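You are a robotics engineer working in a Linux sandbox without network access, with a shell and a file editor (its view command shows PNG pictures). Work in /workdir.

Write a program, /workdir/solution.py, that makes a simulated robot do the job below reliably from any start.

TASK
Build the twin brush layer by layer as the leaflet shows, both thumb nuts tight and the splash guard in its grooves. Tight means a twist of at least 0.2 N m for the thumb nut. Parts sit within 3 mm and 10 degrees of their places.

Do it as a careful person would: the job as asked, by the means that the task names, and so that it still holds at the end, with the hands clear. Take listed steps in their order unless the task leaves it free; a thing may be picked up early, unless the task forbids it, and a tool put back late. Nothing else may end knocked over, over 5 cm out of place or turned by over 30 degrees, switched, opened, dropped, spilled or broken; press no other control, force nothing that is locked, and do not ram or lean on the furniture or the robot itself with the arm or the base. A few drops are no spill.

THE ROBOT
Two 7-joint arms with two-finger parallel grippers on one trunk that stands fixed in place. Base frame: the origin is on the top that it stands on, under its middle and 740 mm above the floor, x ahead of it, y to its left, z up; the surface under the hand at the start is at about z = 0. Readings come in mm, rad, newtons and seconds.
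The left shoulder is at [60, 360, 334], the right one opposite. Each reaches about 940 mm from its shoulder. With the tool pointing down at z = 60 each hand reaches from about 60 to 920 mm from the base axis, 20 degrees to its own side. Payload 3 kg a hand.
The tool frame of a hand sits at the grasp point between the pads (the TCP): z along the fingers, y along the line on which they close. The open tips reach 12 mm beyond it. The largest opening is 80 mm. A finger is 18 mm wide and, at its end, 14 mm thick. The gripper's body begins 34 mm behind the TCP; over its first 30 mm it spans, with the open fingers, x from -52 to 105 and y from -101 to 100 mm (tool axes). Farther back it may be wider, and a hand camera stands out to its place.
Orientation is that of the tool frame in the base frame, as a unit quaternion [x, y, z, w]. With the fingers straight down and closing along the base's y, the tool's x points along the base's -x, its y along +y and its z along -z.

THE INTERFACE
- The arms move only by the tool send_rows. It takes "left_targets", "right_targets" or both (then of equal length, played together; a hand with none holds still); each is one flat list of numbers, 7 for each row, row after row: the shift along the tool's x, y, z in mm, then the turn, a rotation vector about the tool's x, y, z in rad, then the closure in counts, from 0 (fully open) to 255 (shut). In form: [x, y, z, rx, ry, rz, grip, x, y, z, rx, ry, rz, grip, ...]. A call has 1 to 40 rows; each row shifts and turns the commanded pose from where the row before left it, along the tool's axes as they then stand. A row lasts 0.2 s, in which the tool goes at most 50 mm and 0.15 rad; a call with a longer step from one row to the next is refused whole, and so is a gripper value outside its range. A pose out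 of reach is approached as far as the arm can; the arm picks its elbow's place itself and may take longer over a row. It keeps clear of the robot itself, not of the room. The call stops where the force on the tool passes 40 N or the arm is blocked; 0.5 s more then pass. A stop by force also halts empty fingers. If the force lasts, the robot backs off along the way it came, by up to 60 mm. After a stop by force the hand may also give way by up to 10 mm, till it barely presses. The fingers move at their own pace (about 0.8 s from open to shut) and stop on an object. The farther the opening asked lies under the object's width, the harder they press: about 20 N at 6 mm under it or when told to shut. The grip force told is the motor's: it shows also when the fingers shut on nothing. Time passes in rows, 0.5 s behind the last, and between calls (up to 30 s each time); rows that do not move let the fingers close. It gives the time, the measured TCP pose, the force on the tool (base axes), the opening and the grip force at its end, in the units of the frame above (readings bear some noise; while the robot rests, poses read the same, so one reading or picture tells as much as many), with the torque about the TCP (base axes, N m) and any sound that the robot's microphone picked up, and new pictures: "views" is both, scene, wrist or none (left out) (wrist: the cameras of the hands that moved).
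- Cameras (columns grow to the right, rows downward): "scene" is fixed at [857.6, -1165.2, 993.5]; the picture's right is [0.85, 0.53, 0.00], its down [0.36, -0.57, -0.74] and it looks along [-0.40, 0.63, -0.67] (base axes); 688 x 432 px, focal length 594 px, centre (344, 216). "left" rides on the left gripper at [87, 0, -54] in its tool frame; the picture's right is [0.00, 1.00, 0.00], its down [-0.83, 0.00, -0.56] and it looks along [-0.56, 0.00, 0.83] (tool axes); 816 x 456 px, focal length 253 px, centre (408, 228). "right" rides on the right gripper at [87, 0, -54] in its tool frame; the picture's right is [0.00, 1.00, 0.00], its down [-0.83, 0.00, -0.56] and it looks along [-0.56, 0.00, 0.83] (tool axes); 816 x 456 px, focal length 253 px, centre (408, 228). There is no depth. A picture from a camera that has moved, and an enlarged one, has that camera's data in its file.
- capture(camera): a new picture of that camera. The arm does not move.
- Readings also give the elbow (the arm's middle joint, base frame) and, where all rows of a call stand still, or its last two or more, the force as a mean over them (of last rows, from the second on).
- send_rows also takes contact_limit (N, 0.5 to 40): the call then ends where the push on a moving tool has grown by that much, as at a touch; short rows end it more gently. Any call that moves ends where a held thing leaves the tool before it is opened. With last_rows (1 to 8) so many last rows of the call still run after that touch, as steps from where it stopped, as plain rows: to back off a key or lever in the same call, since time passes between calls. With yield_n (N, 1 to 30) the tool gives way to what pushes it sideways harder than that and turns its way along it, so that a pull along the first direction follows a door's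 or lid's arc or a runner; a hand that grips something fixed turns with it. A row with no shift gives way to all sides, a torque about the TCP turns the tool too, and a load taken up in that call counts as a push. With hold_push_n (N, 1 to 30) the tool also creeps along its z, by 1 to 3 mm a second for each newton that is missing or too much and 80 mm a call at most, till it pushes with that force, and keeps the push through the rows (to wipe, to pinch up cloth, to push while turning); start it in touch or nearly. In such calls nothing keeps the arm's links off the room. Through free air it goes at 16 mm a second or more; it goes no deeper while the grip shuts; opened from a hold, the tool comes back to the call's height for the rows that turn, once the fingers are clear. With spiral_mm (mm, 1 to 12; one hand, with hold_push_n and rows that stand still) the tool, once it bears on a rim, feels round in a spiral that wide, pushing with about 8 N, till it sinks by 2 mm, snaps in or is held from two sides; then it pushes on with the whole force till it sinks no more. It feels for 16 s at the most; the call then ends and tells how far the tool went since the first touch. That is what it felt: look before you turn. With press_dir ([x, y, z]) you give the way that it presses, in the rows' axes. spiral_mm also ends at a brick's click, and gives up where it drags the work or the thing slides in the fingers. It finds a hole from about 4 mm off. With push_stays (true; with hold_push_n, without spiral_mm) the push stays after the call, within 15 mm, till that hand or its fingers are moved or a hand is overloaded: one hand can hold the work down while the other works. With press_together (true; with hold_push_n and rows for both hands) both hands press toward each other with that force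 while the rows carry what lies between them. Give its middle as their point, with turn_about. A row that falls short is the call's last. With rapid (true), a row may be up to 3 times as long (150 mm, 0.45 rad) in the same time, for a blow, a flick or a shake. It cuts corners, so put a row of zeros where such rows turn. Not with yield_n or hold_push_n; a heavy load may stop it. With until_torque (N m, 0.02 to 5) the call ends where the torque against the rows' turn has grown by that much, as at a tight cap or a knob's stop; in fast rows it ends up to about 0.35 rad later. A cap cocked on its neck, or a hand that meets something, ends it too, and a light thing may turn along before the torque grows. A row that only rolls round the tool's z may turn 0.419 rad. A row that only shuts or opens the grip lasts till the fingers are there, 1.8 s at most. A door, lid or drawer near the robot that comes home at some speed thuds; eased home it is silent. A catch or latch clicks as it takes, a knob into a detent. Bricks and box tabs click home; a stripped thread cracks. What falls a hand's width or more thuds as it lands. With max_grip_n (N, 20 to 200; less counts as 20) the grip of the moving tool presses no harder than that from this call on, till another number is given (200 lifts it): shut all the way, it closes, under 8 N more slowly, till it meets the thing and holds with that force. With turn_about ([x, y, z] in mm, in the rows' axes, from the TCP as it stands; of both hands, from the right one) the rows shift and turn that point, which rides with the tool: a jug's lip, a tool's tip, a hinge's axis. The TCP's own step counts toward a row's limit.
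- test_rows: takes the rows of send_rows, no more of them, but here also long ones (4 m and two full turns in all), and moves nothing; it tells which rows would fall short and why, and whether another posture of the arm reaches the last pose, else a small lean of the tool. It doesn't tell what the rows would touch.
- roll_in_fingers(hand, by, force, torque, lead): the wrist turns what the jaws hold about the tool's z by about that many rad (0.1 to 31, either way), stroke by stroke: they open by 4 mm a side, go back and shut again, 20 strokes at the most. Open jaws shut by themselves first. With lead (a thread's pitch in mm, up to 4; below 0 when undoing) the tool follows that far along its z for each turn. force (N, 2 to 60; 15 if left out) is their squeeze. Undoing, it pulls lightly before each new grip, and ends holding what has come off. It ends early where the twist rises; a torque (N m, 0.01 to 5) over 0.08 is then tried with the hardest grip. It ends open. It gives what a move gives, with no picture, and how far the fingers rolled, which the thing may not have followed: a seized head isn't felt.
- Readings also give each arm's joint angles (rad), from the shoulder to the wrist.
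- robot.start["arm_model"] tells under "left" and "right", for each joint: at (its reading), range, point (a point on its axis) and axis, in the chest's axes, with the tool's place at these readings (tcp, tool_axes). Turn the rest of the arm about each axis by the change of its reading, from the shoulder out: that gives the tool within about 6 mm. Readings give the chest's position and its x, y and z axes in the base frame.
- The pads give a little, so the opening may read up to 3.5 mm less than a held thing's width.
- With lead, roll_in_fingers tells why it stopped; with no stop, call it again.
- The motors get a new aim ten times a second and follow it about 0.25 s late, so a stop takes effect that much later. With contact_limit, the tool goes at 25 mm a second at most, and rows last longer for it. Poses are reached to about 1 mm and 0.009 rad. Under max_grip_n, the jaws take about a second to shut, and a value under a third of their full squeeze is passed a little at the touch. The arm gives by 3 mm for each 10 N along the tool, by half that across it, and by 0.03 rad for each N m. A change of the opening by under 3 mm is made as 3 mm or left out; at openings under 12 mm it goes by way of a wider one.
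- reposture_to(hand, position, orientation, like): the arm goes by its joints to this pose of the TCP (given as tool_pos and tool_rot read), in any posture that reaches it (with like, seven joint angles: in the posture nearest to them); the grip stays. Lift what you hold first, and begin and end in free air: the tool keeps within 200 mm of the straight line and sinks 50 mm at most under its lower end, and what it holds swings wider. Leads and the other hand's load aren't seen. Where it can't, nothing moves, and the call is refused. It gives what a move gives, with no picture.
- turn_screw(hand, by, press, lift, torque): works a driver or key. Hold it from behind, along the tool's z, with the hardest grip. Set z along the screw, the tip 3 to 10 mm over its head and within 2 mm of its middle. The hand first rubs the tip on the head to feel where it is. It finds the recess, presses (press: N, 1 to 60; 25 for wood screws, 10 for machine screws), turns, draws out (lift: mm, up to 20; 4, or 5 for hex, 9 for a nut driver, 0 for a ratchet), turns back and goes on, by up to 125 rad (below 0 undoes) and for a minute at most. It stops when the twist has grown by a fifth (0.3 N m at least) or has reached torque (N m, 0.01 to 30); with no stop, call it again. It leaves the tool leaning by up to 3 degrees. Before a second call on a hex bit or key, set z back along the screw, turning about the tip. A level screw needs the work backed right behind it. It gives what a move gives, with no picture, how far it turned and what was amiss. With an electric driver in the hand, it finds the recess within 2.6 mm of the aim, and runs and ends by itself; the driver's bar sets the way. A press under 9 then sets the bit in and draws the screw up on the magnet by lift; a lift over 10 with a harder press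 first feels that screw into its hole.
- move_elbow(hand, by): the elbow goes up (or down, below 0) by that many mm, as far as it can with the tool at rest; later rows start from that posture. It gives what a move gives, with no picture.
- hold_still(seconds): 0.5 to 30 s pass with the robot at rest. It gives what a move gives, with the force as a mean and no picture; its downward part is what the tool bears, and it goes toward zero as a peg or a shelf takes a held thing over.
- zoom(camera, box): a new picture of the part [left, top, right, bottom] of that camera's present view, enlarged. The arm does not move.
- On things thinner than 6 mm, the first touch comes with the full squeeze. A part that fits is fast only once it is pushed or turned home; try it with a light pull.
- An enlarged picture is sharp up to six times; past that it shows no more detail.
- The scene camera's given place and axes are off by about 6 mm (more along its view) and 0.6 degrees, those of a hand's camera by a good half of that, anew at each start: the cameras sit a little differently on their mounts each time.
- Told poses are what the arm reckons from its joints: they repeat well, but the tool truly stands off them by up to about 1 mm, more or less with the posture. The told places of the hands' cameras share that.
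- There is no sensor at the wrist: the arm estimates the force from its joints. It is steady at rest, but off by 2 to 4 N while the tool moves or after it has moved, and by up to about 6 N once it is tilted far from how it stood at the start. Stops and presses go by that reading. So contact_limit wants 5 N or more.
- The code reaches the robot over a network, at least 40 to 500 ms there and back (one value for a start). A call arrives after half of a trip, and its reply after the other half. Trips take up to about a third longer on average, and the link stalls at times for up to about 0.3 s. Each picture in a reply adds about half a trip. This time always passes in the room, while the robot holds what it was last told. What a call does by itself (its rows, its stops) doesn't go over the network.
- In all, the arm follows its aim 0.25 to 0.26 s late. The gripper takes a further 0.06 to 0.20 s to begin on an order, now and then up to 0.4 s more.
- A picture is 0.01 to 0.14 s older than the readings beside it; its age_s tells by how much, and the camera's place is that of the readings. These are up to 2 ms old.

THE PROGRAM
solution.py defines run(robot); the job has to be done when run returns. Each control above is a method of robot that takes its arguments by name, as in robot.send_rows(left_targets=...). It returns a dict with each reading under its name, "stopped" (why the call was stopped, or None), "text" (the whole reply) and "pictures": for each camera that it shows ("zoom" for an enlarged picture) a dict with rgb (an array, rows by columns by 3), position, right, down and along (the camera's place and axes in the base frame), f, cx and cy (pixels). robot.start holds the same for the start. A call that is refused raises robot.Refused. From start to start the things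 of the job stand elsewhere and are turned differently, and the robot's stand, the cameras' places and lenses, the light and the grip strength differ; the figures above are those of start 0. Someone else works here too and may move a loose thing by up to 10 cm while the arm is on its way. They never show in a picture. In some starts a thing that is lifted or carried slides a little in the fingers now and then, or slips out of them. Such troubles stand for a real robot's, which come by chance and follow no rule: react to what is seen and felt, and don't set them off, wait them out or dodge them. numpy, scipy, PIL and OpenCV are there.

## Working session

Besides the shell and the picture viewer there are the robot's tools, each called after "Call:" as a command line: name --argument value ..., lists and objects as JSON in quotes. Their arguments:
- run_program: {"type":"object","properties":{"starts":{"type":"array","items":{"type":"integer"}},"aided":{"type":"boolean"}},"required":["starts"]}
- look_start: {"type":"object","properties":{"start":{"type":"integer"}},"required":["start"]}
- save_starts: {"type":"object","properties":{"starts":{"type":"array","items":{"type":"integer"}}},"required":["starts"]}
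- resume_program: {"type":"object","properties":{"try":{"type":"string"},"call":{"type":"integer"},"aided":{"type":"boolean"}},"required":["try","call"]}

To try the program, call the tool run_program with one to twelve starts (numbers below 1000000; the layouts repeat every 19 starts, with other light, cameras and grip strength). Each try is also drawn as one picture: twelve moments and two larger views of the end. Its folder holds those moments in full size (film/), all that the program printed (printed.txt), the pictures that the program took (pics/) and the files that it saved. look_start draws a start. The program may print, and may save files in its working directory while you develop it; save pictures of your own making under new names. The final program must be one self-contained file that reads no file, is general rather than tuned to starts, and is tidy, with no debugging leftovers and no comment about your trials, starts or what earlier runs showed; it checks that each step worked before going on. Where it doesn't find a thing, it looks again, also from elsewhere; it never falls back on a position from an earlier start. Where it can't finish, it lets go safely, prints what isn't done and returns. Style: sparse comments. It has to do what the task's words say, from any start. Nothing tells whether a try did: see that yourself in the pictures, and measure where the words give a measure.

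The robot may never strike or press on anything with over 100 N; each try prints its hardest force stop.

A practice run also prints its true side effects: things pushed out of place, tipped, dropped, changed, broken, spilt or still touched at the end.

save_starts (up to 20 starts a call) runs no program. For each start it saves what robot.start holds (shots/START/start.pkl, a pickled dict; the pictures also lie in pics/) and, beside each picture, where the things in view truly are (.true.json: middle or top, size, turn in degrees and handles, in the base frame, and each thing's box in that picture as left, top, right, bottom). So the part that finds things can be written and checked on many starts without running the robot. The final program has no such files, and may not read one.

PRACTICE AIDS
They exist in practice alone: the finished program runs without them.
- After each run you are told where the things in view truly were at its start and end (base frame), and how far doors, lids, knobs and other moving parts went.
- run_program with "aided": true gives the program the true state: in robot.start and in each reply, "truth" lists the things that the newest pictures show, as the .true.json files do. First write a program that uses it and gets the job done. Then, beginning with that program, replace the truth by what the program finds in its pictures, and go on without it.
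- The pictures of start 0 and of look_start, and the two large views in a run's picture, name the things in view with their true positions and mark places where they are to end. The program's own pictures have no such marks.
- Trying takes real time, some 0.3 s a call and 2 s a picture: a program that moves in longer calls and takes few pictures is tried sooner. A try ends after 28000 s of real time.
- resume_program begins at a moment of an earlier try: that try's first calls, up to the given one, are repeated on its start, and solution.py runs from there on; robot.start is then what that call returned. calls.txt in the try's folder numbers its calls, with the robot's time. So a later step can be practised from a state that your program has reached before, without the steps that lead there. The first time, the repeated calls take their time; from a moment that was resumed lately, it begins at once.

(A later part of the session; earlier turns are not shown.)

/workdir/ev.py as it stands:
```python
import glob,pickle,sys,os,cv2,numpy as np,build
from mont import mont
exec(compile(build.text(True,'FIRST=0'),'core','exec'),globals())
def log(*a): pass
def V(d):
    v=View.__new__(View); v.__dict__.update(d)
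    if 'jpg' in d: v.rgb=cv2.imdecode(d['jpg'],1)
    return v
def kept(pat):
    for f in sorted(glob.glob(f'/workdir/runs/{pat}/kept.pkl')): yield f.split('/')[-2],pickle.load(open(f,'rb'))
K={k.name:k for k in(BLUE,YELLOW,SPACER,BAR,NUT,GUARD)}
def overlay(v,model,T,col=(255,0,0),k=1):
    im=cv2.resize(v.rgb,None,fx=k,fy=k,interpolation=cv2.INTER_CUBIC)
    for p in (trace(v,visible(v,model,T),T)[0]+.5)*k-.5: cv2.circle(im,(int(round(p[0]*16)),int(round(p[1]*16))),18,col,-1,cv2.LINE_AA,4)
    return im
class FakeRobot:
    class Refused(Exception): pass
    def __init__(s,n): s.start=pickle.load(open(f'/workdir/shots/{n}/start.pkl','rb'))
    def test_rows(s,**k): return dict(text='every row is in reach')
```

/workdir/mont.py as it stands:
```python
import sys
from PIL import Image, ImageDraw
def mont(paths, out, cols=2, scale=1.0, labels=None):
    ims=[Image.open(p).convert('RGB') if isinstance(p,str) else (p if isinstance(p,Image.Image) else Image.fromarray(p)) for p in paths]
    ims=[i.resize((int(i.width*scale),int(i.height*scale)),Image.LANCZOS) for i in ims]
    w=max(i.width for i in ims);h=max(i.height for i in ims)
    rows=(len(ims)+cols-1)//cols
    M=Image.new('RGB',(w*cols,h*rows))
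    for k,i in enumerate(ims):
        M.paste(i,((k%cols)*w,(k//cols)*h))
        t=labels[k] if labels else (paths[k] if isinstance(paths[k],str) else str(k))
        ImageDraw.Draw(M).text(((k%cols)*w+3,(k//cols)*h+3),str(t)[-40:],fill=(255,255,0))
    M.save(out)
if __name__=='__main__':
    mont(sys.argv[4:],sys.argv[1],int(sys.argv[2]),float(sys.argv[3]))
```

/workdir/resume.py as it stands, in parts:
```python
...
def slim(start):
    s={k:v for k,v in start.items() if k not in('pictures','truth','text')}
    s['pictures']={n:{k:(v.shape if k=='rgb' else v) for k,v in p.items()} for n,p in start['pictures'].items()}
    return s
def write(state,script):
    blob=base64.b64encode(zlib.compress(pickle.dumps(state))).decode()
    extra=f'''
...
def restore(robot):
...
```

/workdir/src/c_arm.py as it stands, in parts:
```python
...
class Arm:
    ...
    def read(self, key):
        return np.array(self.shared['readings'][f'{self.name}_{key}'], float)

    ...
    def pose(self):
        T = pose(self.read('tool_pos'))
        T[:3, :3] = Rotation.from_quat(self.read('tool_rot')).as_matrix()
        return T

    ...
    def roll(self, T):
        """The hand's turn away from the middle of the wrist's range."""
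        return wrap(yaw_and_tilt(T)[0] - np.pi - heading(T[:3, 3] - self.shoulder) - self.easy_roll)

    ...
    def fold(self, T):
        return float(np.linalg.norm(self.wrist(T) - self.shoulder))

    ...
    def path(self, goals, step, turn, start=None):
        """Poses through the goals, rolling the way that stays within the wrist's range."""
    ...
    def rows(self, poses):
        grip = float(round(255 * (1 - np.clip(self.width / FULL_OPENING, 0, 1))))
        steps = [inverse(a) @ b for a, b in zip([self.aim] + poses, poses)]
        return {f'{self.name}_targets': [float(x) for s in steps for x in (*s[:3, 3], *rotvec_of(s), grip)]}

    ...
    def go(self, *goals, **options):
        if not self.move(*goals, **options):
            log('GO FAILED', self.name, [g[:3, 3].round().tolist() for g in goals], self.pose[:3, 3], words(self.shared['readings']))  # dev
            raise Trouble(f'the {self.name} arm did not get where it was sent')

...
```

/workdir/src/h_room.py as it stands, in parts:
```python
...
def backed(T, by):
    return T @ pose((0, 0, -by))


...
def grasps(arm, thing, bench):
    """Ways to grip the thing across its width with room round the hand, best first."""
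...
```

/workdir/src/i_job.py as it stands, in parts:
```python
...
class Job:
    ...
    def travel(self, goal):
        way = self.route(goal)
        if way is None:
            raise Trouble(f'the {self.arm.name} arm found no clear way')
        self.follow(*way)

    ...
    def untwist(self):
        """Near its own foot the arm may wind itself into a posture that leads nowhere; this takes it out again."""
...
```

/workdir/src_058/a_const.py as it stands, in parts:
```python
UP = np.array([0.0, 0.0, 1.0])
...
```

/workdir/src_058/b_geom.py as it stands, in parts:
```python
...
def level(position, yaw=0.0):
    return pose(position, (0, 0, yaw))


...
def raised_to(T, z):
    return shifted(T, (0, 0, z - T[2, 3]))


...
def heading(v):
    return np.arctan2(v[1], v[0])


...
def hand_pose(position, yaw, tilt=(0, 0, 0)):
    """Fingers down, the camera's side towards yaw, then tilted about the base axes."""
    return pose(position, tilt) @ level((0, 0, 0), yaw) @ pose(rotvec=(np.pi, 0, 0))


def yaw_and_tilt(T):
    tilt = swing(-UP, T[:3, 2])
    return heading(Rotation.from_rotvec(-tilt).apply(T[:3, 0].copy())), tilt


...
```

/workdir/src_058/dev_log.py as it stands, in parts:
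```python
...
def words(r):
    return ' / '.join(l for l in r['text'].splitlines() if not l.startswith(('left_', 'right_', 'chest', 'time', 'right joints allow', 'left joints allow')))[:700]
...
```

View /workdir/runs/058_start72/film.png

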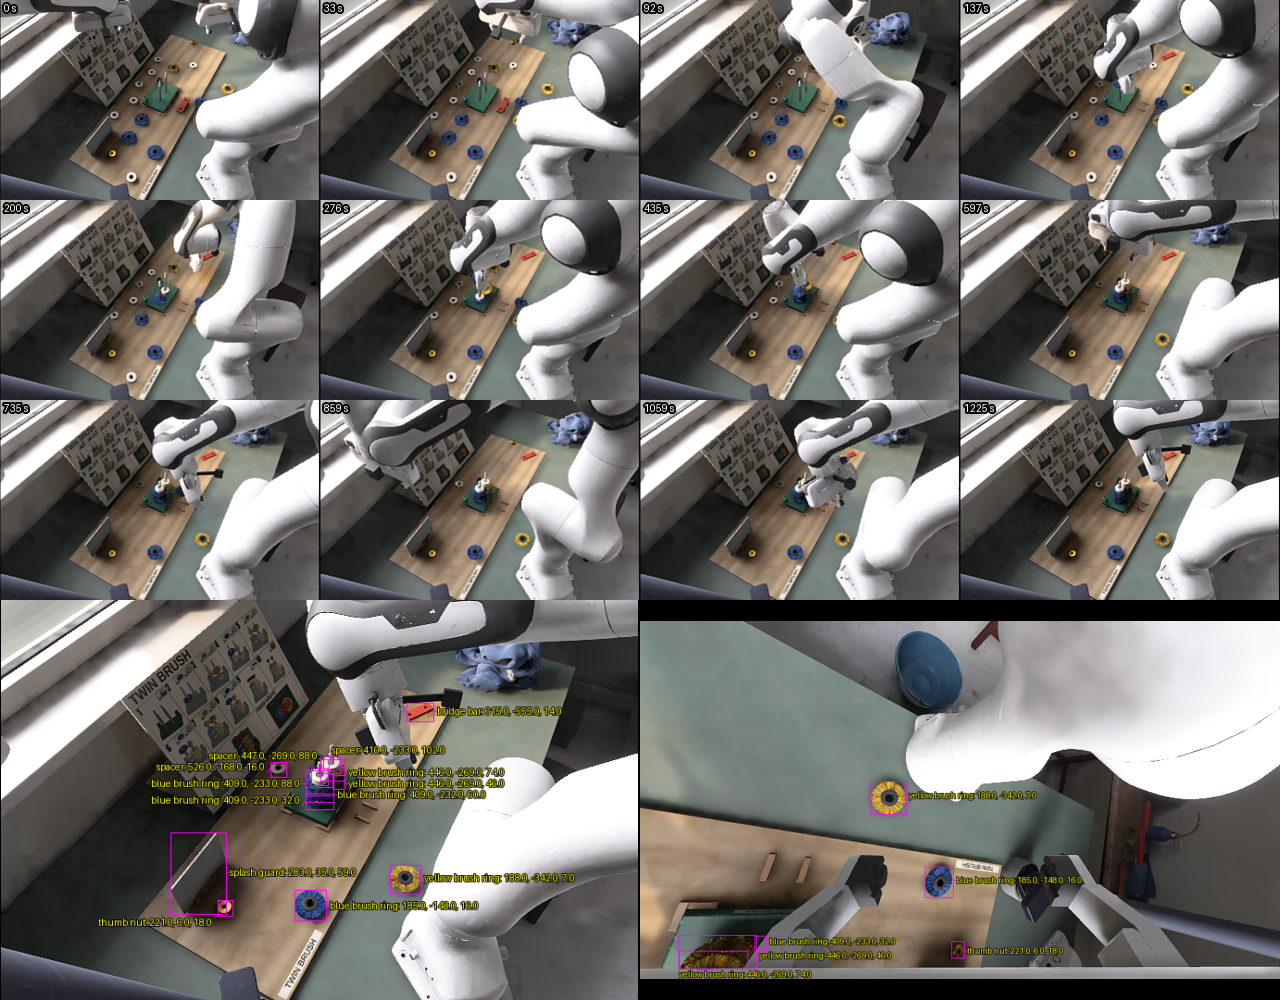

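```bash
cd /workdir && cat sim_all.py; cat plan_all.py; grep -n "# dev" src/*.py | cut -c1-200
```

```text
from plan_all import *
from multiprocessing import Pool
import ev
OLD=os.environ.get('OLD')
if OLD:
    def wl(arm,T,points):
        w=arm.wrist(T); return min(np.linalg.norm(points-w,axis=1).min(),w[2]-35)-62
    ev.wrist_leeway=wl
def one(n):
    J=layout(n); o=[]; arm=J.arm
    J.bench.holder=next(t.pose for t in J.bench.loose if t.kind is GUARD)
    def follow(*g,**k): arm.aim=g[-1]; arm.shared['readings']={**arm.shared['readings'],'right_tool_pos':g[-1][:3,3],'right_tool_rot':Rotation.from_matrix(g[-1][:3,:3]).as_quat(),'stopped':None}; return True
    def grip(w): arm.width=w; arm.shared['readings']={**arm.shared['readings'],'right_opening':(w+12 if w else 3) if w not in (80,) and not J.held and J._closing else w}
    clasp=J.clasp; J._closing=False
    def cl(t): J._closing=True; clasp(t); J._closing=False
    J.clasp=cl
    J.follow=follow; arm.move=follow; arm.grip=grip; J.examine=lambda *a:True; J.check_hold=lambda:None; J.in_hand=lambda k,H:(H,1)
    J.survey=lambda k:J.bench.loose.append(Thing(k,level(free_spots(J.bench,k,arm)[0]+k.half[2]*UP)))
    def lg(*a):
        if a[0] in('BLOCKER','MAKE ROOM','DRAW OUT'): o.append(a[0][:4]+' '+a[1][:3])
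        if a[0]=='grasp' and (abs(a[7])>17 or a[11]<1.8): o.append('(%d,%d)l%d t%d r%.1f'%(*a[1][:2],a[7],a[5],a[11]))
    ev.log=lg
    follow(J.hub)
    try:
        J.make_room()
        for part in PARTS:
            kind=part.kind; J.fetch(kind)
            if kind is GUARD: J.bring(part.pose,(0,GROOVE_Y+32,POST_Z+GUARD_HALF[2]+14),part.pose[2,3]+6)
            elif kind is NUT: J.bring(raised_to(part.pose,155),(*part.place[:2],169),155)
            else: J.bring(part.pose,(*part.place[:2],TIP_Z+kind.half[2]+12),max(part.pose[2,3],SHOULDER_Z+1))
            follow(raised_to(arm.aim,200)); J.held=None; J.bench.fitted.append(part)
    except Trouble as e: o.append('FAIL %s'%e)
    return '%d %s'%(n,'; '.join(o))
if __name__=='__main__':
    with Pool(os.cpu_count()) as p:
        for r in p.imap(one,map(int,sys.argv[1:]) if sys.argv[1:] else range(19)): print(r,flush=True)
from ev import *
import json,time
def layout(n):
    J=Job(FakeRobot(n)); T={}
    for f in glob.glob(f'shots/{n}/pics/*.true.json'):
        j=json.load(open(f))
        for t in (j if isinstance(j,list) else j['things']): T[tuple(t['centre'])]=t
    B=J.bench.base=level(np.array((427.8,-251,0))-35*(n==1)*np.array([1,1,0]),-np.pi/4)
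    for t in T.values():
        k=K.get(t['name'].replace(' brush',''))
        if not k: continue
        c=np.array(t['centre']); l=apply(inverse(B),c); P=level(c,np.radians(t['yaw']))
        if t['tilt']>3:
            out=min([(420-l[0],(1,0,0)),(l[0]+420,(-1,0,0)),(170-l[1],(0,1,0)),(l[1]+150,(0,-1,0))],key=lambda x:abs(x[0]))[1]
            P=pose(c,np.cross(UP,B[:3,:3]@out)*np.radians(t['tilt']))@level((0,0,0),np.radians(t['yaw']))
        J.bench.loose.append(Thing(k,P))
    if not any(t.kind is GUARD for t in J.bench.loose): J.bench.loose.append(Thing(GUARD,B@level((-305,100,59))))
    return J
if __name__=='__main__':
  for n in range(19):
    J=layout(n); o=[]
    J.bench.fitted=list(PARTS[:12]); loose=J.bench.loose
    for t in list(loose):
        J.bench.loose=[t]+[x for x in loose if x.kind is GUARD and x is not t]
        J.arm.aim=J.hub; g=grasps(J.arm,t,J.bench); pl=J.plan_grasp(t)
        J.left.aim=J.left.pose; gl=grasps(J.left,t,J.bench)
        if t.kind is BAR: continue
        if not pl or not pl[0].final or len(g)<25 and t.kind.round:
            lean=lambda G:round(np.degrees(lean_of(inverse(G.pose)@t.pose)))
            o.append('%s(%d,%d,t%d) R%d:%s L%d:%s'%(t.kind.name[:3],*t.place[:2],np.degrees(tilt_of(t.pose)),len(g),pl and lean(pl[0]),len(gl),gl and lean(gl[0])))
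    print(n,len(loose),'; '.join(o),flush=True)
src/c_arm.py:136:            log('GO FAILED', self.name, [g[:3, 3].round().tolist() for g in goals], self.pose[:3, 3], words(self.shared['readings']))  # dev
src/c_arm.py:144:            log('   stage', above, (self.pose - goal)[:3, 3], np.degrees(rotvec_of(self.pose @ inverse(goal))), self.read('ft_force'), arrived)  # dev
src/g_kinds.py:132:    log('guard fits', [(*f[0][:3, 3].round().tolist(), round(float(f[1]), 2)) for f in sorted(fits, key=lambda fit: -fit[1])[:3]])  # dev
src/i_job.py:32:        if not arrived: log('NOT ARRIVED', [g[:3, 3].round().tolist() for g in goals], self.arm.pose[:3, 3], self.arm.read('joint angles'), words(self.arm.shared['readings']))  # dev
src/i_job.py:62:            log('REPOSTURE', arm.read('joint angles'))  # dev
src/i_job.py:118:        log('calibrated', x[:3], np.degrees(x[3:6]), x[6:8], np.degrees(x[8]))  # dev
src/i_job.py:129:            log('base', reach, quality, (inverse(self.bench.base) @ base)[:2, 3], np.degrees(heading(base[:3, 0])))  # dev
src/i_job.py:130:            keep('base', [view], guess=self.bench.base, T=base, quality=quality, fitted=len(self.bench.fitted))  # dev
src/i_job.py:146:            keep('survey', views, base=self.bench.base, fitted=[(t.kind.name, t.pose) for t in self.bench.fitted])  # dev
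src/i_job.py:149:            log('survey', [(t.kind.name[:3], *t.place.round().astype(int).tolist()) for t in self.bench.loose])  # dev
src/i_job.py:179:        keep('examine', [view], kind=thing.kind.name, guess=thing.pose, T=T, quality=quality)  # dev
src/i_job.py:180:        log('examine', thing.kind.name, quality, T[:3, 3], np.degrees(tilt_of(T)))  # dev
src/i_job.py:201:        keep('in_hand', [view], kind=kind.name, guess=tool @ H, T=T, quality=quality, tool=tool)  # dev
src/i_job.py:205:        log('in hand', kind.name, quality, seen[:3, 3], 'change', (seen - H)[:3, 3], np.degrees(rotvec_of(seen @ inverse(H))))  # dev
src/i_job.py:216:        keep('on_base', [view], kind=kind.name, seat=T, T=found, quality=quality)  # dev
src/i_job.py:217:        log('on base', kind.name, quality, (found - T)[:3, 3])  # dev
src/i_job.py:260:            log('BLOCKER', other.kind.name, other.place)  # dev
src/i_job.py:270:        log('grasp', grasp.pose[:3, 3], 'roll', np.degrees(self.arm.roll(grasp.pose)), 'tilt', 180 - np.degrees(tilt_of(grasp.pose)), 'rel', np.degrees(lean_of(inverse(grasp.pose) @ t
src/i_job.py:274:                log('STOPPED', (inverse(grasp.pose) @ self.arm.pose)[:3, 3], self.arm.read('ft_force'), self.arm.read('joint angles'), words(self.arm.shared['readings']))  # dev
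src/i_job.py:288:        log('gripped', arm.opening, arm.read('finger_force'))  # dev
src/i_job.py:351:        log('put down', spot, (arm.pose - goal)[:3, 3], arm.read('ft_force'))  # dev
src/i_job.py:375:                log('MAKE ROOM', thing.kind.name, thing.place)  # dev
src/i_job.py:392:        log('roomiest', worth(way), np.degrees(tilt_of(way[0])))  # dev
src/i_job.py:401:        log('slide', arm.pose[:3, 3], arm.read('ft_force'), arm.shared['readings']['stopped'])  # dev
src/i_job.py:404:            log('   slid', arm.pose[:3, 3], arm.read('ft_force'), arm.shared['readings']['stopped'])  # dev
src/i_job.py:423:        log('DRAW OUT', thing.kind.name, apply(inverse(self.bench.base), thing.place), self.bench.base[:3, :3].T @ shift)  # dev
src/i_job.py:435:            log('fallen guard', np.array([x, y, z]), np.degrees(turn), np.degrees(np.arccos(abs(guard.pose[2, 1]))))  # dev
src/i_job.py:472:        log('pinned', wall, ledge[:3, :3].T @ arm.read('ft_force'))  # dev
src/i_job.py:571:        log('regrip', (arm.pose - goal)[:3, 3], arm.read('joint angles'), arm.opening, arm.read('finger_force'), arm.read('ft_force'))  # dev
src/i_job.py:581:                log('stroke', self.arm.read('joint angles'), self.arm.read('ft_force'), self.arm.shared['readings']['stopped'])  # dev
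src/i_job.py:585:                log('tight', self.arm.read('joint angles'), self.arm.shared['readings']['stopped'])  # dev
src/i_job.py:610:                log('levelled', (self.arm.pose - self.tool_for(tipped(3.5, -1, 0)))[:3, 3], self.arm.read('ft_force'))  # dev
src/i_job.py:680:                log('TROUBLE', repr(trouble), self.arm.shared['readings']['time'])  # dev
src/i_job.py:681:                if not isinstance(trouble, Trouble): import traceback; traceback.print_exc()  # dev
src/i_job.py:696:            state(self, f'STEP {part.kind.name} {part.place}')  # dev
src/i_job.py:710:    robot = Counting(robot)  # dev
src/i_job.py:716:        if not isinstance(trouble, Trouble): import traceback; traceback.print_exc()  # dev
src/i_job.py:717:    finally:  # dev
src/i_job.py:718:        dump()  # dev
```

```bash
cd /workdir && cat ev.py | head -60; ls x | head -50; awk '{print $1,$2,$4}' runs/058_start72/calls.txt | awk '$2>500 && $2<720' | awk '{c[$3]++; if($3!=p){print; p=$3}}' | head -150 | tr '\n' ';'
```

```text
import glob,pickle,sys,os,cv2,numpy as np,build
from mont import mont
exec(compile(build.text(True,'FIRST=0'),'core','exec'),globals())
def log(*a): pass
def V(d):
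    v=View.__new__(View); v.__dict__.update(d)
    if 'jpg' in d: v.rgb=cv2.imdecode(d['jpg'],1)
    return v
def kept(pat):
    for f in sorted(glob.glob(f'/workdir/runs/{pat}/kept.pkl')): yield f.split('/')[-2],pickle.load(open(f,'rb'))
K={k.name:k for k in(BLUE,YELLOW,SPACER,BAR,NUT,GUARD)}
def overlay(v,model,T,col=(255,0,0),k=1):
    im=cv2.resize(v.rgb,None,fx=k,fy=k,interpolation=cv2.INTER_CUBIC)
    for p in (trace(v,visible(v,model,T),T)[0]+.5)*k-.5: cv2.circle(im,(int(round(p[0]*16)),int(round(p[1]*16))),18,col,-1,cv2.LINE_AA,4)
    return im
class FakeRobot:
    class Refused(Exception): pass
    def __init__(s,n): s.start=pickle.load(open(f'/workdir/shots/{n}/start.pkl','rb'))
    def test_rows(s,**k): return dict(text='every row is in reach')
flip.py
flip2.py
g1.py
g2.py
g3.py
g4.py
g5.py
inject.py
nut1.py
nut2.py
nut3.py
nut4.py
nut5.py
nut6.py
nut7.py
r1.py
r2.py
r3.py
r4.py
t.py
321 500.2 zoom;323 502.0 test_rows;324 504.5 send_rows;325 504.8 zoom;326 507.6 send_rows;327 508.0 test_rows;328 509.2 send_rows;331 511.9 test_rows;332 513.7 send_rows;333 514.0 zoom;335 515.2 test_rows;336 519.0 send_rows;337 519.4 capture;338 519.9 test_rows;339 522.3 send_rows;340 522.7 capture;341 523.3 test_rows;342 529.1 send_rows;343 529.4 capture;344 530.0 test_rows;345 532.4 send_rows;346 532.7 capture;347 535.1 test_rows;390 556.3 send_rows;391 556.6 zoom;392 557.9 test_rows;431 574.3 send_rows;432 574.7 test_rows;433 576.5 send_rows;436 579.2 test_rows;437 581.4 send_rows;438 581.8 zoom;440 583.0 test_rows;441 586.8 send_rows;442 587.1 capture;443 587.7 test_rows;444 590.1 send_rows;445 590.5 capture;446 591.0 test_rows;447 596.9 send_rows;448 597.2 capture;449 597.8 test_rows;450 600.2 send_rows;451 600.6 capture;452 603.0 test_rows;495 624.1 send_rows;496 624.5 zoom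;497 625.8 test_rows;575 657.4 send_rows;576 657.7 test_rows;577 659.5 send_rows;580 662.4 test_rows;581 664.6 send_rows;582 665.0 zoom;584 666.2 test_rows;585 670.0 send_rows;586 670.4 capture;587 670.9 test_rows;588 673.3 send_rows;589 673.6 capture;590 674.2 test_rows;591 680.0 send_rows;592 680.4 capture;593 680.9 test_rows;594 684.0 send_rows;595 684.3 capture;596 686.7 test_rows;642 709.5 send_rows;643 709.9 zoom;644 711.1 test_rows;
```

View /workdir/start0/pics/000_scene.png

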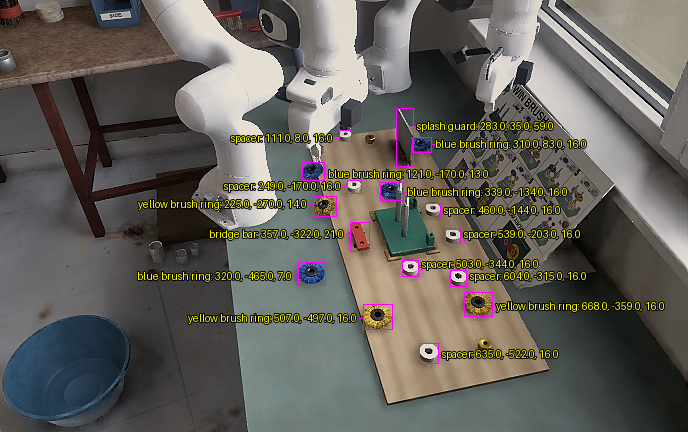

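Call:
save_starts --starts '[72]'

```text
shots/72: start.pkl, pics/000_scene.true.json, pics/000_right.true.json, pics/000_left.true.json
```

```bash
cd /workdir && cat > x/mkstate.py <<'E'
import sys; sys.path.insert(0,'/workdir')
from ev import *
import resume
def make(n,fitted,loose,script):
    R=FakeRobot(n); J=Job(R)
    st=dict(tag='',call=0,start=resume.slim(R.start),mount=J.arm.mount,width=80.,base=level((427.8,-251,0),-np.pi/4),loose=loose,fitted=fitted,held=None,holder=level((283,35,59),-np.pi/4))
    resume.write(st,script)
if __name__=='__main__':
    make(72,11,[('splash guard',level((283,35,59),-np.pi/4)),('yellow ring',level((188,-342,7))),('blue ring',level((185,-148,16))),('thumb nut',level((221,6,18)))],sys.argv[1])
E
cat > x/reach1.py <<'E'
def run(robot):
    J=restore(robot); arm=J.arm
    J.travel(J.hub); J.untwist()
    ring=J.bench.loose[1]
    def test(arm,*goals):
        try: r=J.robot.test_rows(**arm.rows(arm.path(goals,400,0.7)))
        except J.robot.Refused as e: return 'REFUSED %s'%e
        return words(r)[:330]
    for g in grasps(arm,ring,J.bench):
        y,t=yaw_and_tilt(g.pose)
        log('R',np.degrees(y),np.degrees(t),arm.fold(g.pose),test(arm,raised_to(backed(g.pose,70),200),backed(g.pose,70),g.pose))
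    for lean in (0.5,0.7,0.9,1.1):
        for way in range(-120,121,30):
            for flip in (0,1):
                a=np.radians(way)
                T=pose(ring.place+10*UP,lean*np.cross(UP,(np.cos(a),np.sin(a),0)))@hand_pose((0,0,0),a+np.pi*flip)
                log('G',lean,way,flip,arm.fold(T),arm.roll(T),test(arm,raised_to(backed(T,70),200),backed(T,70),T))
    arm.go(raised_to(arm.aim,420))
    P=np.array([130,-800,420.])
    mid=np.array([420,-640,420.])
    arm.go(*[hand_pose(p,heading(p-arm.shoulder)+np.pi) for p in (mid,P)])
    log(arm.read('joint angles'))
    L=J.idle_arm; L.aim=L.pose
    for g in grasps(L,ring,J.bench)[:25]:
        y,t=yaw_and_tilt(g.pose)
        log('L',np.degrees(y),np.degrees(t),L.fold(g.pose),test(L,hand_pose((330,-150,300),heading(np.array((330,-150,300))-L.shoulder)+np.pi),raised_to(backed(g.pose,70),200),backed(g.pose,70),g.pose))
E
python3 x/mkstate.py x/reach1.py
```

```text
(no output)
```

Call:
resume_program --try "058_start72" --call 346

```text
start 72: the program ran to its end; ended at 585 s after 116 calls; force stops 0; side effects: none; picture: runs/060_start72/film.png
truly, at the start (base frame, mm): blue brush ring middle [349.0, -403.0, 13.0], turned -58.0 degrees; spacer middle [441.0, -123.0, 16.0], turned -78.0 degrees; yellow brush ring middle [269.0, -364.0, 7.0], turned -134.0 degrees; spacer middle [526.0, -168.0, 16.0], turned 54.0 degrees; blue brush ring middle [339.0, -134.0, 16.0], turned -23.0 degrees; spacer middle [581.0, -243.0, 16.0], turned -8.0 degrees; yellow brush ring middle [583.0, -354.0, 16.0], turned 59.0 degrees; spacer middle [390.0, -30.0, 16.0], turned -157.0 degrees; blue brush ring middle [185.0, -148.0, 16.0], turned 109.0 degrees; spacer middle [658.0, -296.0, 16.0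], turned 52.0 degrees; yellow brush ring middle [393.0, -552.0, 7.0], turned -14.0 degrees; spacer middle [117.0, -43.0, 16.0], turned 64.0 degrees; blue brush ring middle [272.0, -67.0, 16.0], turned 21.0 degrees; spacer middle [570.0, -451.0, 16.0], turned -147.0 degrees; bridge bar middle [357.0, -322.0, 21.0], turned -45.0 degrees; splash guard middle [283.0, 35.0, 59.0], turned -45.0 degrees
truly, at the end (base frame, mm): blue brush ring middle [409.0, -233.0, 88.0], turned 14.0 degrees; spacer middle [447.0, -269.0, 88.0], turned -105.0 degrees; yellow brush ring middle [188.0, -342.0, 7.0], turned -134.0 degrees; spacer middle [526.0, -168.0, 16.0], turned 54.0 degrees; blue brush ring middle [409.0, -232.0, 60.0], turned -45.0 degrees; spacer middle [446.0, -269.0, 60.0], turned 15.0 degrees; yellow brush ring middle [446.0, -269.0, 74.0], turned 75.0 degrees; spacer middle [410.0, -233.0, 102.0], turned -165.0 degrees; blue brush ring middle [185.0, -148.0, 16.0], turned 109.0 degrees; spacer middle [446.0, -269.0, 32.0], turned 75.0 degrees; yellow brush ring middle [446.0, -269.0, 46.0], turned 15.0 degrees; blue brush ring middle [409.0, -233.0, 32.0], turned 15.0 degrees; spacer middle [409.0, -232.0, 46.0], turned -105.0 degrees; bridge bar middle [615.0, -555.0, 14.0], turned -75.0 degrees; splash guard middle [283.0, 35.0, 59.0], turned -45.0 degrees; thumb nut middle [221.0, 6.0, 18.0], turned 117.0 degrees
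```

```bash
cd /workdir; cut -c1-330 runs/060_start72/log.txt | sed 's/ *\/ */ \/ /g' | awk '{print}' | cut -c1-260 | head -125
```

```text
R -168.75 [-6.4 32.4 0.0] 193.48 right hand would fall short: row 4 (row 4: the arm would meet the robot's body; short by 51.0 mm and 0.0 rad; no clear posture reaches the last pose from here; it does with the tool turned by [-0.384, 0.297, 0.209] rad about th
R -157.50 [-12.6 30.5 0.0] 191.88 right hand would fall short: row 4 (row 4: the arm would meet the robot's body; short by 52.0 mm and 0.0 rad; no clear posture reaches the last pose from here; it does with the tool turned by [-0.192, 0.489, 0.0] rad about the
R 180.00 [0.0 33.0 -0.0] 193.04 right hand would fall short: row 4 (row 4: the arm would meet the robot's body; short by 51.0 mm and 0.0 rad; no clear posture reaches the last pose from here; it does with the tool turned by [-0.314, 0.367, 0.209] rad about the
R 168.75 [6.4 32.4 -0.0] 190.58 right hand would fall short: row 4 (row 4: the arm would meet the robot's body; short by 52.0 mm and 0.0 rad; no clear posture reaches the last pose from here; it does with the tool turned by [-0.227, 0.419, 0.209] rad about the
R -168.75 [-7.8 39.2 0.0] 219.98 right hand would fall short: row 4 (row 4: the arm would meet the robot's body; short by 26.0 mm and 0.0 rad; no clear posture reaches the last pose from here; it does with the tool turned by [-0.175, 0.157, 0.122] rad about th
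R -157.50 [-15.3 37.0 0.0] 218.15 right hand would fall short: row 4 (row 4: the arm would meet the robot's body; short by 29.0 mm and 0.0 rad; no clear posture reaches the last pose from here; it does with the tool turned by [-0.105, 0.244, 0.0] rad about the
R 180.00 [0.0 40.0 -0.0] 219.48 right hand would fall short: row 4 (row 4: the arm would meet the robot's body; short by 26.0 mm and 0.0 rad; no clear posture reaches the last pose from here; it does with the tool turned by [-0.14, 0.192, 0.122] rad about the 
R -146.25 [-22.2 33.3 0.0] 214.04 right hand would fall short: row 4 (row 4: the arm would meet the robot's body; short by 29.0 mm and 0.0 rad; no clear posture reaches the last pose from here; it does with the tool turned by [-0.14, 0.209, 0.0] rad about the 
R 168.75 [7.8 39.2 -0.0] 216.66 right hand would fall short: row 5 (row 5: the arm would meet the robot's body; short by 29.0 mm and 0.0 rad; no clear posture reaches the last pose from here; it does with the tool turned by [-0.105, 0.209, 0.122] rad about the
R -135.00 [-28.3 28.3 0.0] 207.78 right hand would fall short: row 4 (row 4: the arm would meet the robot's body; short by 28.0 mm and 0.0 rad; no clear posture reaches the last pose from here; it does with the tool turned by [-0.192, 0.192, 0.0] rad about the
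R 157.50 [15.3 37.0 -0.0] 211.61 right hand would fall short: row 5 (row 5: the arm would meet the robot's body; short by 29.0 mm and 0.0 rad; no clear posture reaches the last pose from here; it does with the tool turned by [-0.052, 0.227, 0.122] rad about th
R -123.75 [-33.3 22.2 0.0] 199.56 right hand would fall short: row 4 (row 4: the arm would meet the robot's body; short by 39.0 mm and 0.0 rad; no clear posture reaches the last pose from here; it does with the tool turned by [-0.436, 0.297, 0.0] rad about the
R 146.25 [22.2 33.3 -0.0] 204.48 right hand would fall short: row 5 (row 5: the arm would meet the robot's body; short by 29.0 mm and 0.0 rad; no clear posture reaches the last pose from here; it does with the tool turned by [-0.017, 0.227, 0.122] rad about th
R 135.00 [28.3 28.3 -0.0] 195.49 right hand would fall short: row 5 (row 5: joint 4 at its end (1 is at the shoulder); short by 59.0 mm and 0.0 rad; no clear posture reaches the last pose from here; it does with the tool turned by [0.367, 0.367, 0.0] rad about
G 0.50 -120 0 117.58 0.12 right hand would fall short: row 1, 2, 3 (row 1: joint 4 at its end (1 is at the shoulder); short by 177.0 mm and 0.314 rad; no clear posture reaches the last pose from here)
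G 0.50 -120 1 117.58 -3.02 right hand would fall short: row 2, 3, 4, 5, 6, 7 (row 2: the arm would meet the robot's body; short by 7.0 mm and 0.087 rad; no clear posture reaches the last pose from here)
G 0.50 -90 0 127.21 0.65 right hand would fall short: row 1, 2, 3, 4 (row 1: the arm would meet the robot's body; short by 10.0 mm and 0.017 rad; no clear posture reaches the last pose from here)
G 0.50 -90 1 127.21 -2.50 right hand would fall short: row 2, 3, 4, 5, 6 (row 2: the arm would meet the robot's body; short by 8.0 mm and 0.087 rad; no clear posture reaches the last pose from here)
G 0.50 -60 0 148.52 1.17 right hand would fall short: row 2, 3, 4 (row 2: the arm would meet the robot's body; short by 88.0 mm and 0.384 rad; no clear posture reaches the last pose from here)
G 0.50 -60 1 148.52 -1.97 right hand would fall short: row 3, 4, 5, 6 (row 3: the arm would meet the robot's body; short by 18.0 mm and 0.157 rad; no clear posture reaches the last pose from here)
G 0.50 -30 0 167.77 1.69 right hand would fall short: row 4, 5 (row 4: the arm would meet the robot's body; short by 109.0 mm and 0.0 rad; no clear posture reaches the last pose from here; it does with the tool turned by [-0.192, 0.122, 0.122] rad about the ba
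G 0.50 -30 1 167.77 -1.45 right hand would fall short: row 4, 5 (row 4: the arm would meet the robot's body; short by 109.0 mm and 0.0 rad; no clear posture reaches the last pose from here; it does with the tool turned by [-0.087, 0.489, 0.175] rad about the b
G 0.50 0 0 177.34 2.22 right hand would fall short: row 5, 6 (row 5: the arm would meet the robot's body; short by 73.0 mm and 0.0 rad; another posture of the arm reaches the last pose)
G 0.50 0 1 177.34 -0.93 right hand would fall short: row 3, 4 (row 3: the arm would meet the robot's body; short by 82.0 mm and 0.0 rad; no clear posture reaches the last pose from here; it does with the tool turned by [-0.332, 0.367, 0.175] rad about the base
G 0.50 30 0 174.38 2.74 right hand would fall short: row 5, 6 (row 5: the arm would meet the robot's body; short by 77.0 mm and 0.0 rad; no clear posture reaches the last pose from here; it does with the tool turned by [0.192, 0.122, -0.122] rad about the base
G 0.50 30 1 174.38 -0.40 right hand would fall short: row 3, 4 (row 3: the arm would meet the robot's body; short by 66.0 mm and 0.0 rad; no clear posture reaches the last pose from here; it does with the tool turned by [-0.262, 0.454, 0.0] rad about the base 
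G 0.50 60 0 159.72 -3.02 right hand would fall short: row 6, 7, 8, 9, 10, 11, 12, 13, 14, 15 (row 6: the arm would meet the robot's body; short by 110.0 mm and 0.017 rad; no clear posture reaches the last pose from here)
G 0.50 60 1 159.72 0.12 right hand would fall short: row 1, 2, 3 (row 1: joint 2, 4 at its end (1 is at the shoulder); short by 10.0 mm and 0.017 rad; no clear posture reaches the last pose from here)
G 0.50 90 0 138.19 -2.50 right hand would fall short: row 3, 4, 5, 6 (row 3: joint 2, 4 at its end (1 is at the shoulder); short by 23.0 mm and 0.244 rad; no clear posture reaches the last pose from here)
G 0.50 90 1 138.19 0.65 right hand would fall short: row 2, 3, 4 (row 2: the arm would meet the robot's body; short by 76.0 mm and 0.227 rad; no clear posture reaches the last pose from here)
G 0.50 120 0 120.31 -1.97 right hand would fall short: row 2, 3, 4, 5, 6 (row 2: joint 2, 4 at its end (1 is at the shoulder); short by 6.0 mm and 0.035 rad; no clear posture reaches the last pose from here)
G 0.50 120 1 120.31 1.17 right hand would fall short: row 1, 2, 3, 4 (row 1: the arm would meet the robot's body; short by 12.0 mm and 0.052 rad; no clear posture reaches the last pose from here)
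G 0.70 -120 0 123.55 0.12 right hand would fall short: row 1, 2, 3 (row 1: joint 4 at its end (1 is at the shoulder); short by 194.0 mm and 0.471 rad; no clear posture reaches the last pose from here)
G 0.70 -120 1 123.55 -3.02 right hand would fall short: row 2, 3, 4, 5, 6, 7 (row 2: the arm would meet the robot's body; short by 17.0 mm and 0.175 rad; no clear posture reaches the last pose from here)
G 0.70 -90 0 149.17 0.65 right hand would fall short: row 1, 2, 3, 4 (row 1: the arm would meet the robot's body; short by 10.0 mm and 0.035 rad; no clear posture reaches the last pose from here)
G 0.70 -90 1 149.17 -2.50 right hand would fall short: row 2, 3, 4, 5, 6 (row 2: the arm would meet the robot's body; short by 8.0 mm and 0.07 rad; no clear posture reaches the last pose from here)
G 0.70 -60 0 181.52 1.17 right hand would fall short: row 4 (row 4: the arm would meet the robot's body; short by 66.0 mm and 0.0 rad; no clear posture reaches the last pose from here)
G 0.70 -60 1 181.52 -1.97 right hand would fall short: row 4, 5, 6 (row 4: the arm would meet the robot's body; short by 9.0 mm and 0.07 rad; no clear posture reaches the last pose from here)
G 0.70 -30 0 207.45 1.69 every row is in reach
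G 0.70 -30 1 207.45 -1.45 right hand would fall short: row 5 (row 5: the arm would meet the robot's body; short by 29.0 mm and 0.0 rad; no clear posture reaches the last pose from here; it does with the tool turned by [-0.035, 0.227, 0.122] rad about the base 
G 0.70 0 0 219.88 2.22 every row is in reach
G 0.70 0 1 219.88 -0.93 right hand would fall short: row 4 (row 4: the arm would meet the robot's body; short by 26.0 mm and 0.0 rad; no clear posture reaches the last pose from here; it does with the tool turned by [-0.14, 0.192, 0.122] rad about the base axe
G 0.70 30 0 216.05 2.74 every row is in reach
G 0.70 30 1 216.05 -0.40 right hand would fall short: row 4 (row 4: the arm would meet the robot's body; short by 29.0 mm and 0.0 rad; no clear posture reaches the last pose from here; it does with the tool turned by [-0.122, 0.227, 0.0] rad about the base axe
G 0.70 60 0 196.79 -3.02 right hand would fall short: row 9, 10, 11, 12, 13, 14, 15 (row 9: the arm would meet the robot's body; short by 5.0 mm and 0.436 rad; no clear posture reaches the last pose from here)
G 0.70 60 1 196.79 0.12 right hand would fall short: row 4 (row 4: joint 4 at its end (1 is at the shoulder); short by 56.0 mm and 0.0 rad; no clear posture reaches the last pose from here)
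G 0.70 90 0 166.68 -2.50 right hand would fall short: row 4, 5, 6 (row 4: joint 2, 4 at its end (1 is at the shoulder); short by 47.0 mm and 0.506 rad; no clear posture reaches the last pose from here)
G 0.70 90 1 166.68 0.65 right hand would fall short: row 2, 3, 4 (row 2: the arm would meet the robot's body; short by 45.0 mm and 0.157 rad; no clear posture reaches the last pose from here)
G 0.70 120 0 135.43 -1.97 right hand would fall short: row 2, 3, 4, 5, 6 (row 2: the arm would meet the robot's body; short by 15.0 mm and 0.122 rad; no clear posture reaches the last pose from here)
G 0.70 120 1 135.43 1.17 right hand would fall short: row 1, 2, 3, 4 (row 1: the arm would meet the robot's body; short by 11.0 mm and 0.052 rad; no clear posture reaches the last pose from here)
G 0.90 -120 0 145.26 0.12 right hand would fall short: row 1, 2, 3, 4 (row 1: joint 4 at its end (1 is at the shoulder); short by 56.0 mm and 0.157 rad; no clear posture reaches the last pose from here)
G 0.90 -120 1 145.26 -3.02 right hand would fall short: row 2, 3, 4, 5, 6, 7 (row 2: joint 4 at its end (1 is at the shoulder); short by 24.0 mm and 0.279 rad; no clear posture reaches the last pose from here)
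G 0.90 -90 0 181.58 0.65 right hand would fall short: row 2, 3, 4 (row 2: the arm would meet the robot's body; short by 120.0 mm and 0.436 rad; no clear posture reaches the last pose from here)
G 0.90 -90 1 181.58 -2.50 right hand would fall short: row 3, 4, 5, 6 (row 3: the arm would meet the robot's body; short by 43.0 mm and 0.436 rad; no clear posture reaches the last pose from here)
G 0.90 -60 0 220.45 1.17 right hand would fall short: row 4 (row 4: the arm would meet the robot's body; short by 55.0 mm and 0.0 rad; no clear posture reaches the last pose from here)
G 0.90 -60 1 220.45 -1.97 right hand would fall short: row 6 (row 6: the arm would meet the robot's body; short by 55.0 mm and 0.0 rad; no clear posture reaches the last pose from here)
G 0.90 -30 0 250.38 1.69 every row is in reach
G 0.90 -30 1 250.38 -1.45 every row is in reach
G 0.90 0 0 264.58 2.22 every row is in reach
G 0.90 0 1 264.58 -0.93 every row is in reach
G 0.90 30 0 260.21 2.74 every row is in reach
G 0.90 30 1 260.21 -0.40 every row is in reach
G 0.90 60 0 238.14 -3.02 right hand would fall short: row 10, 11, 12, 13, 14, 15 (row 10: the arm would meet the robot's body; short by 8.0 mm and 0.681 rad; no clear posture reaches the last pose from here; it does with the tool turned by [-0.454, 0.262, 0.0]
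G 0.90 60 1 238.14 0.12 right hand would fall short: row 4 (row 4: the arm would meet the robot's body; short by 37.0 mm and 0.0 rad; no clear posture reaches the last pose from here; it does with the tool turned by [-0.454, 0.262, 0.0] rad about the base axes
G 0.90 90 0 202.96 -2.50 right hand would fall short: row 5, 6 (row 5: the arm would meet the robot's body; short by 108.0 mm and 0.0 rad; no clear posture reaches the last pose from here)
G 0.90 90 1 202.96 0.65 right hand would fall short: row 3, 4 (row 3: the arm would meet the robot's body; short by 109.0 mm and 0.0 rad; no clear posture reaches the last pose from here)
G 0.90 120 0 163.54 -1.97 right hand would fall short: row 2, 3, 4, 5, 6 (row 2: the arm would meet the robot's body; short by 13.0 mm and 0.105 rad; no clear posture reaches the last pose from here)
G 0.90 120 1 163.54 1.17 right hand would fall short: row 1, 2, 3, 4 (row 1: the arm would meet the robot's body; short by 8.0 mm and 0.035 rad; no clear posture reaches the last pose from here)
G 1.10 -120 0 178.84 0.12 right hand would fall short: row 1, 2, 3, 4 (row 1: joint 4 at its end (1 is at the shoulder); short by 64.0 mm and 0.227 rad; no clear posture reaches the last pose from here)
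G 1.10 -120 1 178.84 -3.02 right hand would fall short: row 2, 3, 4, 5, 6, 7 (row 2: joint 4 at its end (1 is at the shoulder); short by 31.0 mm and 0.332 rad; no clear posture reaches the last pose from here)
G 1.10 -90 0 219.91 0.65 right hand would fall short: row 3, 4 (row 3: the arm would meet the robot's body; short by 119.0 mm and 0.0 rad; no clear posture reaches the last pose from here)
G 1.10 -90 1 219.91 -2.50 right hand would fall short: row 4, 5, 6, 7 (row 4: the arm would meet the robot's body; short by 50.0 mm and 0.506 rad; no clear posture reaches the last pose from here)
G 1.10 -60 0 261.86 1.17 right hand would fall short: row 5 (row 5: the arm would meet the robot's body; short by 48.0 mm and 0.0 rad; no clear posture reaches the last pose from here; it does with the tool turned by [0.244, 0.332, 0.332] rad about the base ax
G 1.10 -60 1 261.86 -1.97 right hand would fall short: row 6 (row 6: the arm would meet the robot's body; short by 48.0 mm and 0.0 rad; no clear posture reaches the last pose from here; it does with the tool turned by [0.244, 0.332, 0.332] rad about the base a
G 1.10 -30 0 293.90 1.69 every row is in reach
G 1.10 -30 1 293.90 -1.45 every row is in reach
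G 1.10 0 0 309.11 2.22 every row is in reach
G 1.10 0 1 309.11 -0.93 every row is in reach
G 1.10 30 0 304.44 2.74 every row is in reach
G 1.10 30 1 304.44 -0.40 every row is in reach
G 1.10 60 0 280.80 -3.02 right hand would fall short: row 14, 15 (row 14: the arm would meet the robot's body; short by 8.0 mm and 0.716 rad; no clear posture reaches the last pose from here; it does with the tool turned by [0.052, 0.105, -0.227] rad about the
G 1.10 60 1 280.80 0.12 right hand would fall short: row 4 (row 4: the arm would meet the robot's body; short by 15.0 mm and 0.0 rad; no clear posture reaches the last pose from here; it does with the tool turned by [-0.227, 0.14, 0.0] rad about the base axes)
G 1.10 90 0 243.07 -2.50 right hand would fall short: row 6, 7 (row 6: the arm would meet the robot's body; short by 117.0 mm and 0.0 rad; no clear posture reaches the last pose from here)
G 1.10 90 1 243.07 0.65 right hand would fall short: row 3, 4 (row 3: the arm would meet the robot's body; short by 117.0 mm and 0.0 rad; no clear posture reaches the last pose from here)
G 1.10 120 0 199.96 -1.97 right hand would fall short: row 2, 3, 4, 5, 6 (row 2: the arm would meet the robot's body; short by 6.0 mm and 0.052 rad; no clear posture reaches the last pose from here)
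G 1.10 120 1 199.96 1.17 right hand would fall short: row 2, 3, 4, 5 (row 2: the arm would meet the robot's body; short by 43.0 mm and 0.227 rad; no clear posture reaches the last pose from here)
[-0.7 -0.4 -0.6 2.2 -0.2 1.3 0.2]
L 101.25 [0.0 -0.0 0.0] 635.64 left hand would fall short: row 3, 4, 5 (row 3: the arm would meet the other arm; short by 156.0 mm and 0.175 rad; no clear posture reaches the last pose from here)
L 90.00 [-0.0 -0.0 0.0] 635.64 left hand would fall short: row 3, 4, 5 (row 3: the arm would meet the other arm; short by 154.0 mm and 0.297 rad; no clear posture reaches the last pose from here)
L 112.50 [0.0 -0.0 0.0] 635.64 left hand would fall short: row 3, 4, 5 (row 3: the arm would meet the other arm; short by 156.0 mm and 0.07 rad; no clear posture reaches the last pose from here)
L 78.75 [-0.0 -0.0 0.0] 635.64 left hand would fall short: row 3, 4, 5 (row 3: the arm would meet the other arm; short by 151.0 mm and 0.401 rad; no clear posture reaches the last pose from here)
L 123.75 [0.0 -0.0 0.0] 635.64 left hand would fall short: row 3, 4, 5 (row 3: the arm would meet the other arm; short by 154.0 mm and 0.07 rad; no clear posture reaches the last pose from here)
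L 67.50 [-0.0 -0.0 0.0] 635.64 left hand would fall short: row 3, 4, 5, 6 (row 3: the arm would meet the other arm; short by 16.0 mm and 0.052 rad; no clear posture reaches the last pose from here)
L 135.00 [0.0 -0.0 0.0] 635.64 left hand would fall short: row 3, 4, 5 (row 3: the arm would meet the other arm; short by 148.0 mm and 0.175 rad; no clear posture reaches the last pose from here)
L 56.25 [-0.0 -0.0 0.0] 635.64 left hand would fall short: row 3, 4, 5, 6 (row 3: the arm would meet the other arm; short by 9.0 mm and 0.035 rad; no clear posture reaches the last pose from here)
L 146.25 [0.0 -0.0 0.0] 635.64 left hand would fall short: row 3, 4, 5 (row 3: the arm would meet the other arm; short by 140.0 mm and 0.262 rad; no clear posture reaches the last pose from here)
L 45.00 [-0.0 -0.0 0.0] 635.64 left hand would fall short: row 4, 5, 6 (row 4: the arm would meet the other arm; short by 129.0 mm and 0.628 rad; no clear posture reaches the last pose from here)
L 157.50 [0.0 -0.0 0.0] 635.64 left hand would fall short: row 3, 4, 5 (row 3: the arm would meet the other arm; short by 124.0 mm and 0.332 rad; no clear posture reaches the last pose from here)
L 33.75 [-0.0 -0.0 0.0] 635.64 left hand would fall short: row 4, 5, 6, 7 (row 4: the arm would meet the other arm; short by 27.0 mm and 0.157 rad; no clear posture reaches the last pose from here)
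L 168.75 [0.0 -0.0 0.0] 635.64 left hand would fall short: row 4, 5, 6 (row 4: the arm would meet the other arm; short by 86.0 mm and 0.279 rad; no clear posture reaches the last pose from here)
L 22.50 [-0.0 -0.0 0.0] 635.64 left hand would fall short: row 5, 6, 7 (row 5: the arm would meet the other arm; short by 86.0 mm and 0.559 rad; no clear posture reaches the last pose from here; it does with the tool turned by [-0.192, 0.489, 0.0] rad about th
L 180.00 [0.0 -0.0 0.0] 635.64 left hand would fall short: row 4, 5, 6 (row 4: the arm would meet the other arm; short by 96.0 mm and 0.401 rad; no clear posture reaches the last pose from here)
L 101.25 [7.8 1.6 -0.0] 663.01 left hand would fall short: row 3, 4, 5 (row 3: the arm would meet the other arm; short by 161.0 mm and 0.192 rad; no clear posture reaches the last pose from here)
L 90.00 [8.0 -0.0 0.0] 662.57 left hand would fall short: row 3, 4, 5 (row 3: the arm would meet the other arm; short by 164.0 mm and 0.314 rad; no clear posture reaches the last pose from here)
L 112.50 [7.4 3.1 -0.0] 662.40 left hand would fall short: row 3, 4, 5 (row 3: the arm would meet the other arm; short by 157.0 mm and 0.105 rad; no clear posture reaches the last pose from here)
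L 11.25 [-0.0 -0.0 0.0] 635.64 left hand would fall short: row 5, 6, 7 (row 5: the arm would meet the other arm; short by 81.0 mm and 0.576 rad; no clear posture reaches the last pose from here; it does with the tool turned by [-0.105, 0.506, 0.0] rad about th
L 78.75 [7.8 -1.6 0.0] 661.10 left hand would fall short: row 3, 4, 5 (row 3: the arm would meet the other arm; short by 163.0 mm and 0.419 rad; no clear posture reaches the last pose from here)
L 123.75 [6.7 4.4 -0.0] 660.77 left hand would fall short: row 3, 4, 5 (row 3: the arm would meet the other arm; short by 149.0 mm and 0.105 rad; no clear posture reaches the last pose from here)
L 0.00 [-0.0 -0.0 0.0] 635.64 left hand would fall short: row 5, 6, 7 (row 5: the arm would meet the other arm; short by 81.0 mm and 0.628 rad; no clear posture reaches the last pose from here; it does with the tool turned by [0.0, 0.524, 0.0] rad about the ba
L 67.50 [7.4 -3.1 0.0] 658.67 left hand would fall short: row 3, 4, 5, 6 (row 3: the arm would meet the other arm; short by 28.0 mm and 0.087 rad; no clear posture reaches the last pose from here)
L 135.00 [5.7 5.7 -0.0] 658.20 left hand would fall short: row 3, 4, 5 (row 3: the arm would meet the other arm; short by 134.0 mm and 0.157 rad; no clear posture reaches the last pose from here)
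L -11.25 [-0.0 0.0 0.0] 635.64 left hand would fall short: row 5, 6, 7, 8 (row 5: the arm would meet the other arm; short by 15.0 mm and 0.122 rad; no clear posture reaches the last pose from here)
```

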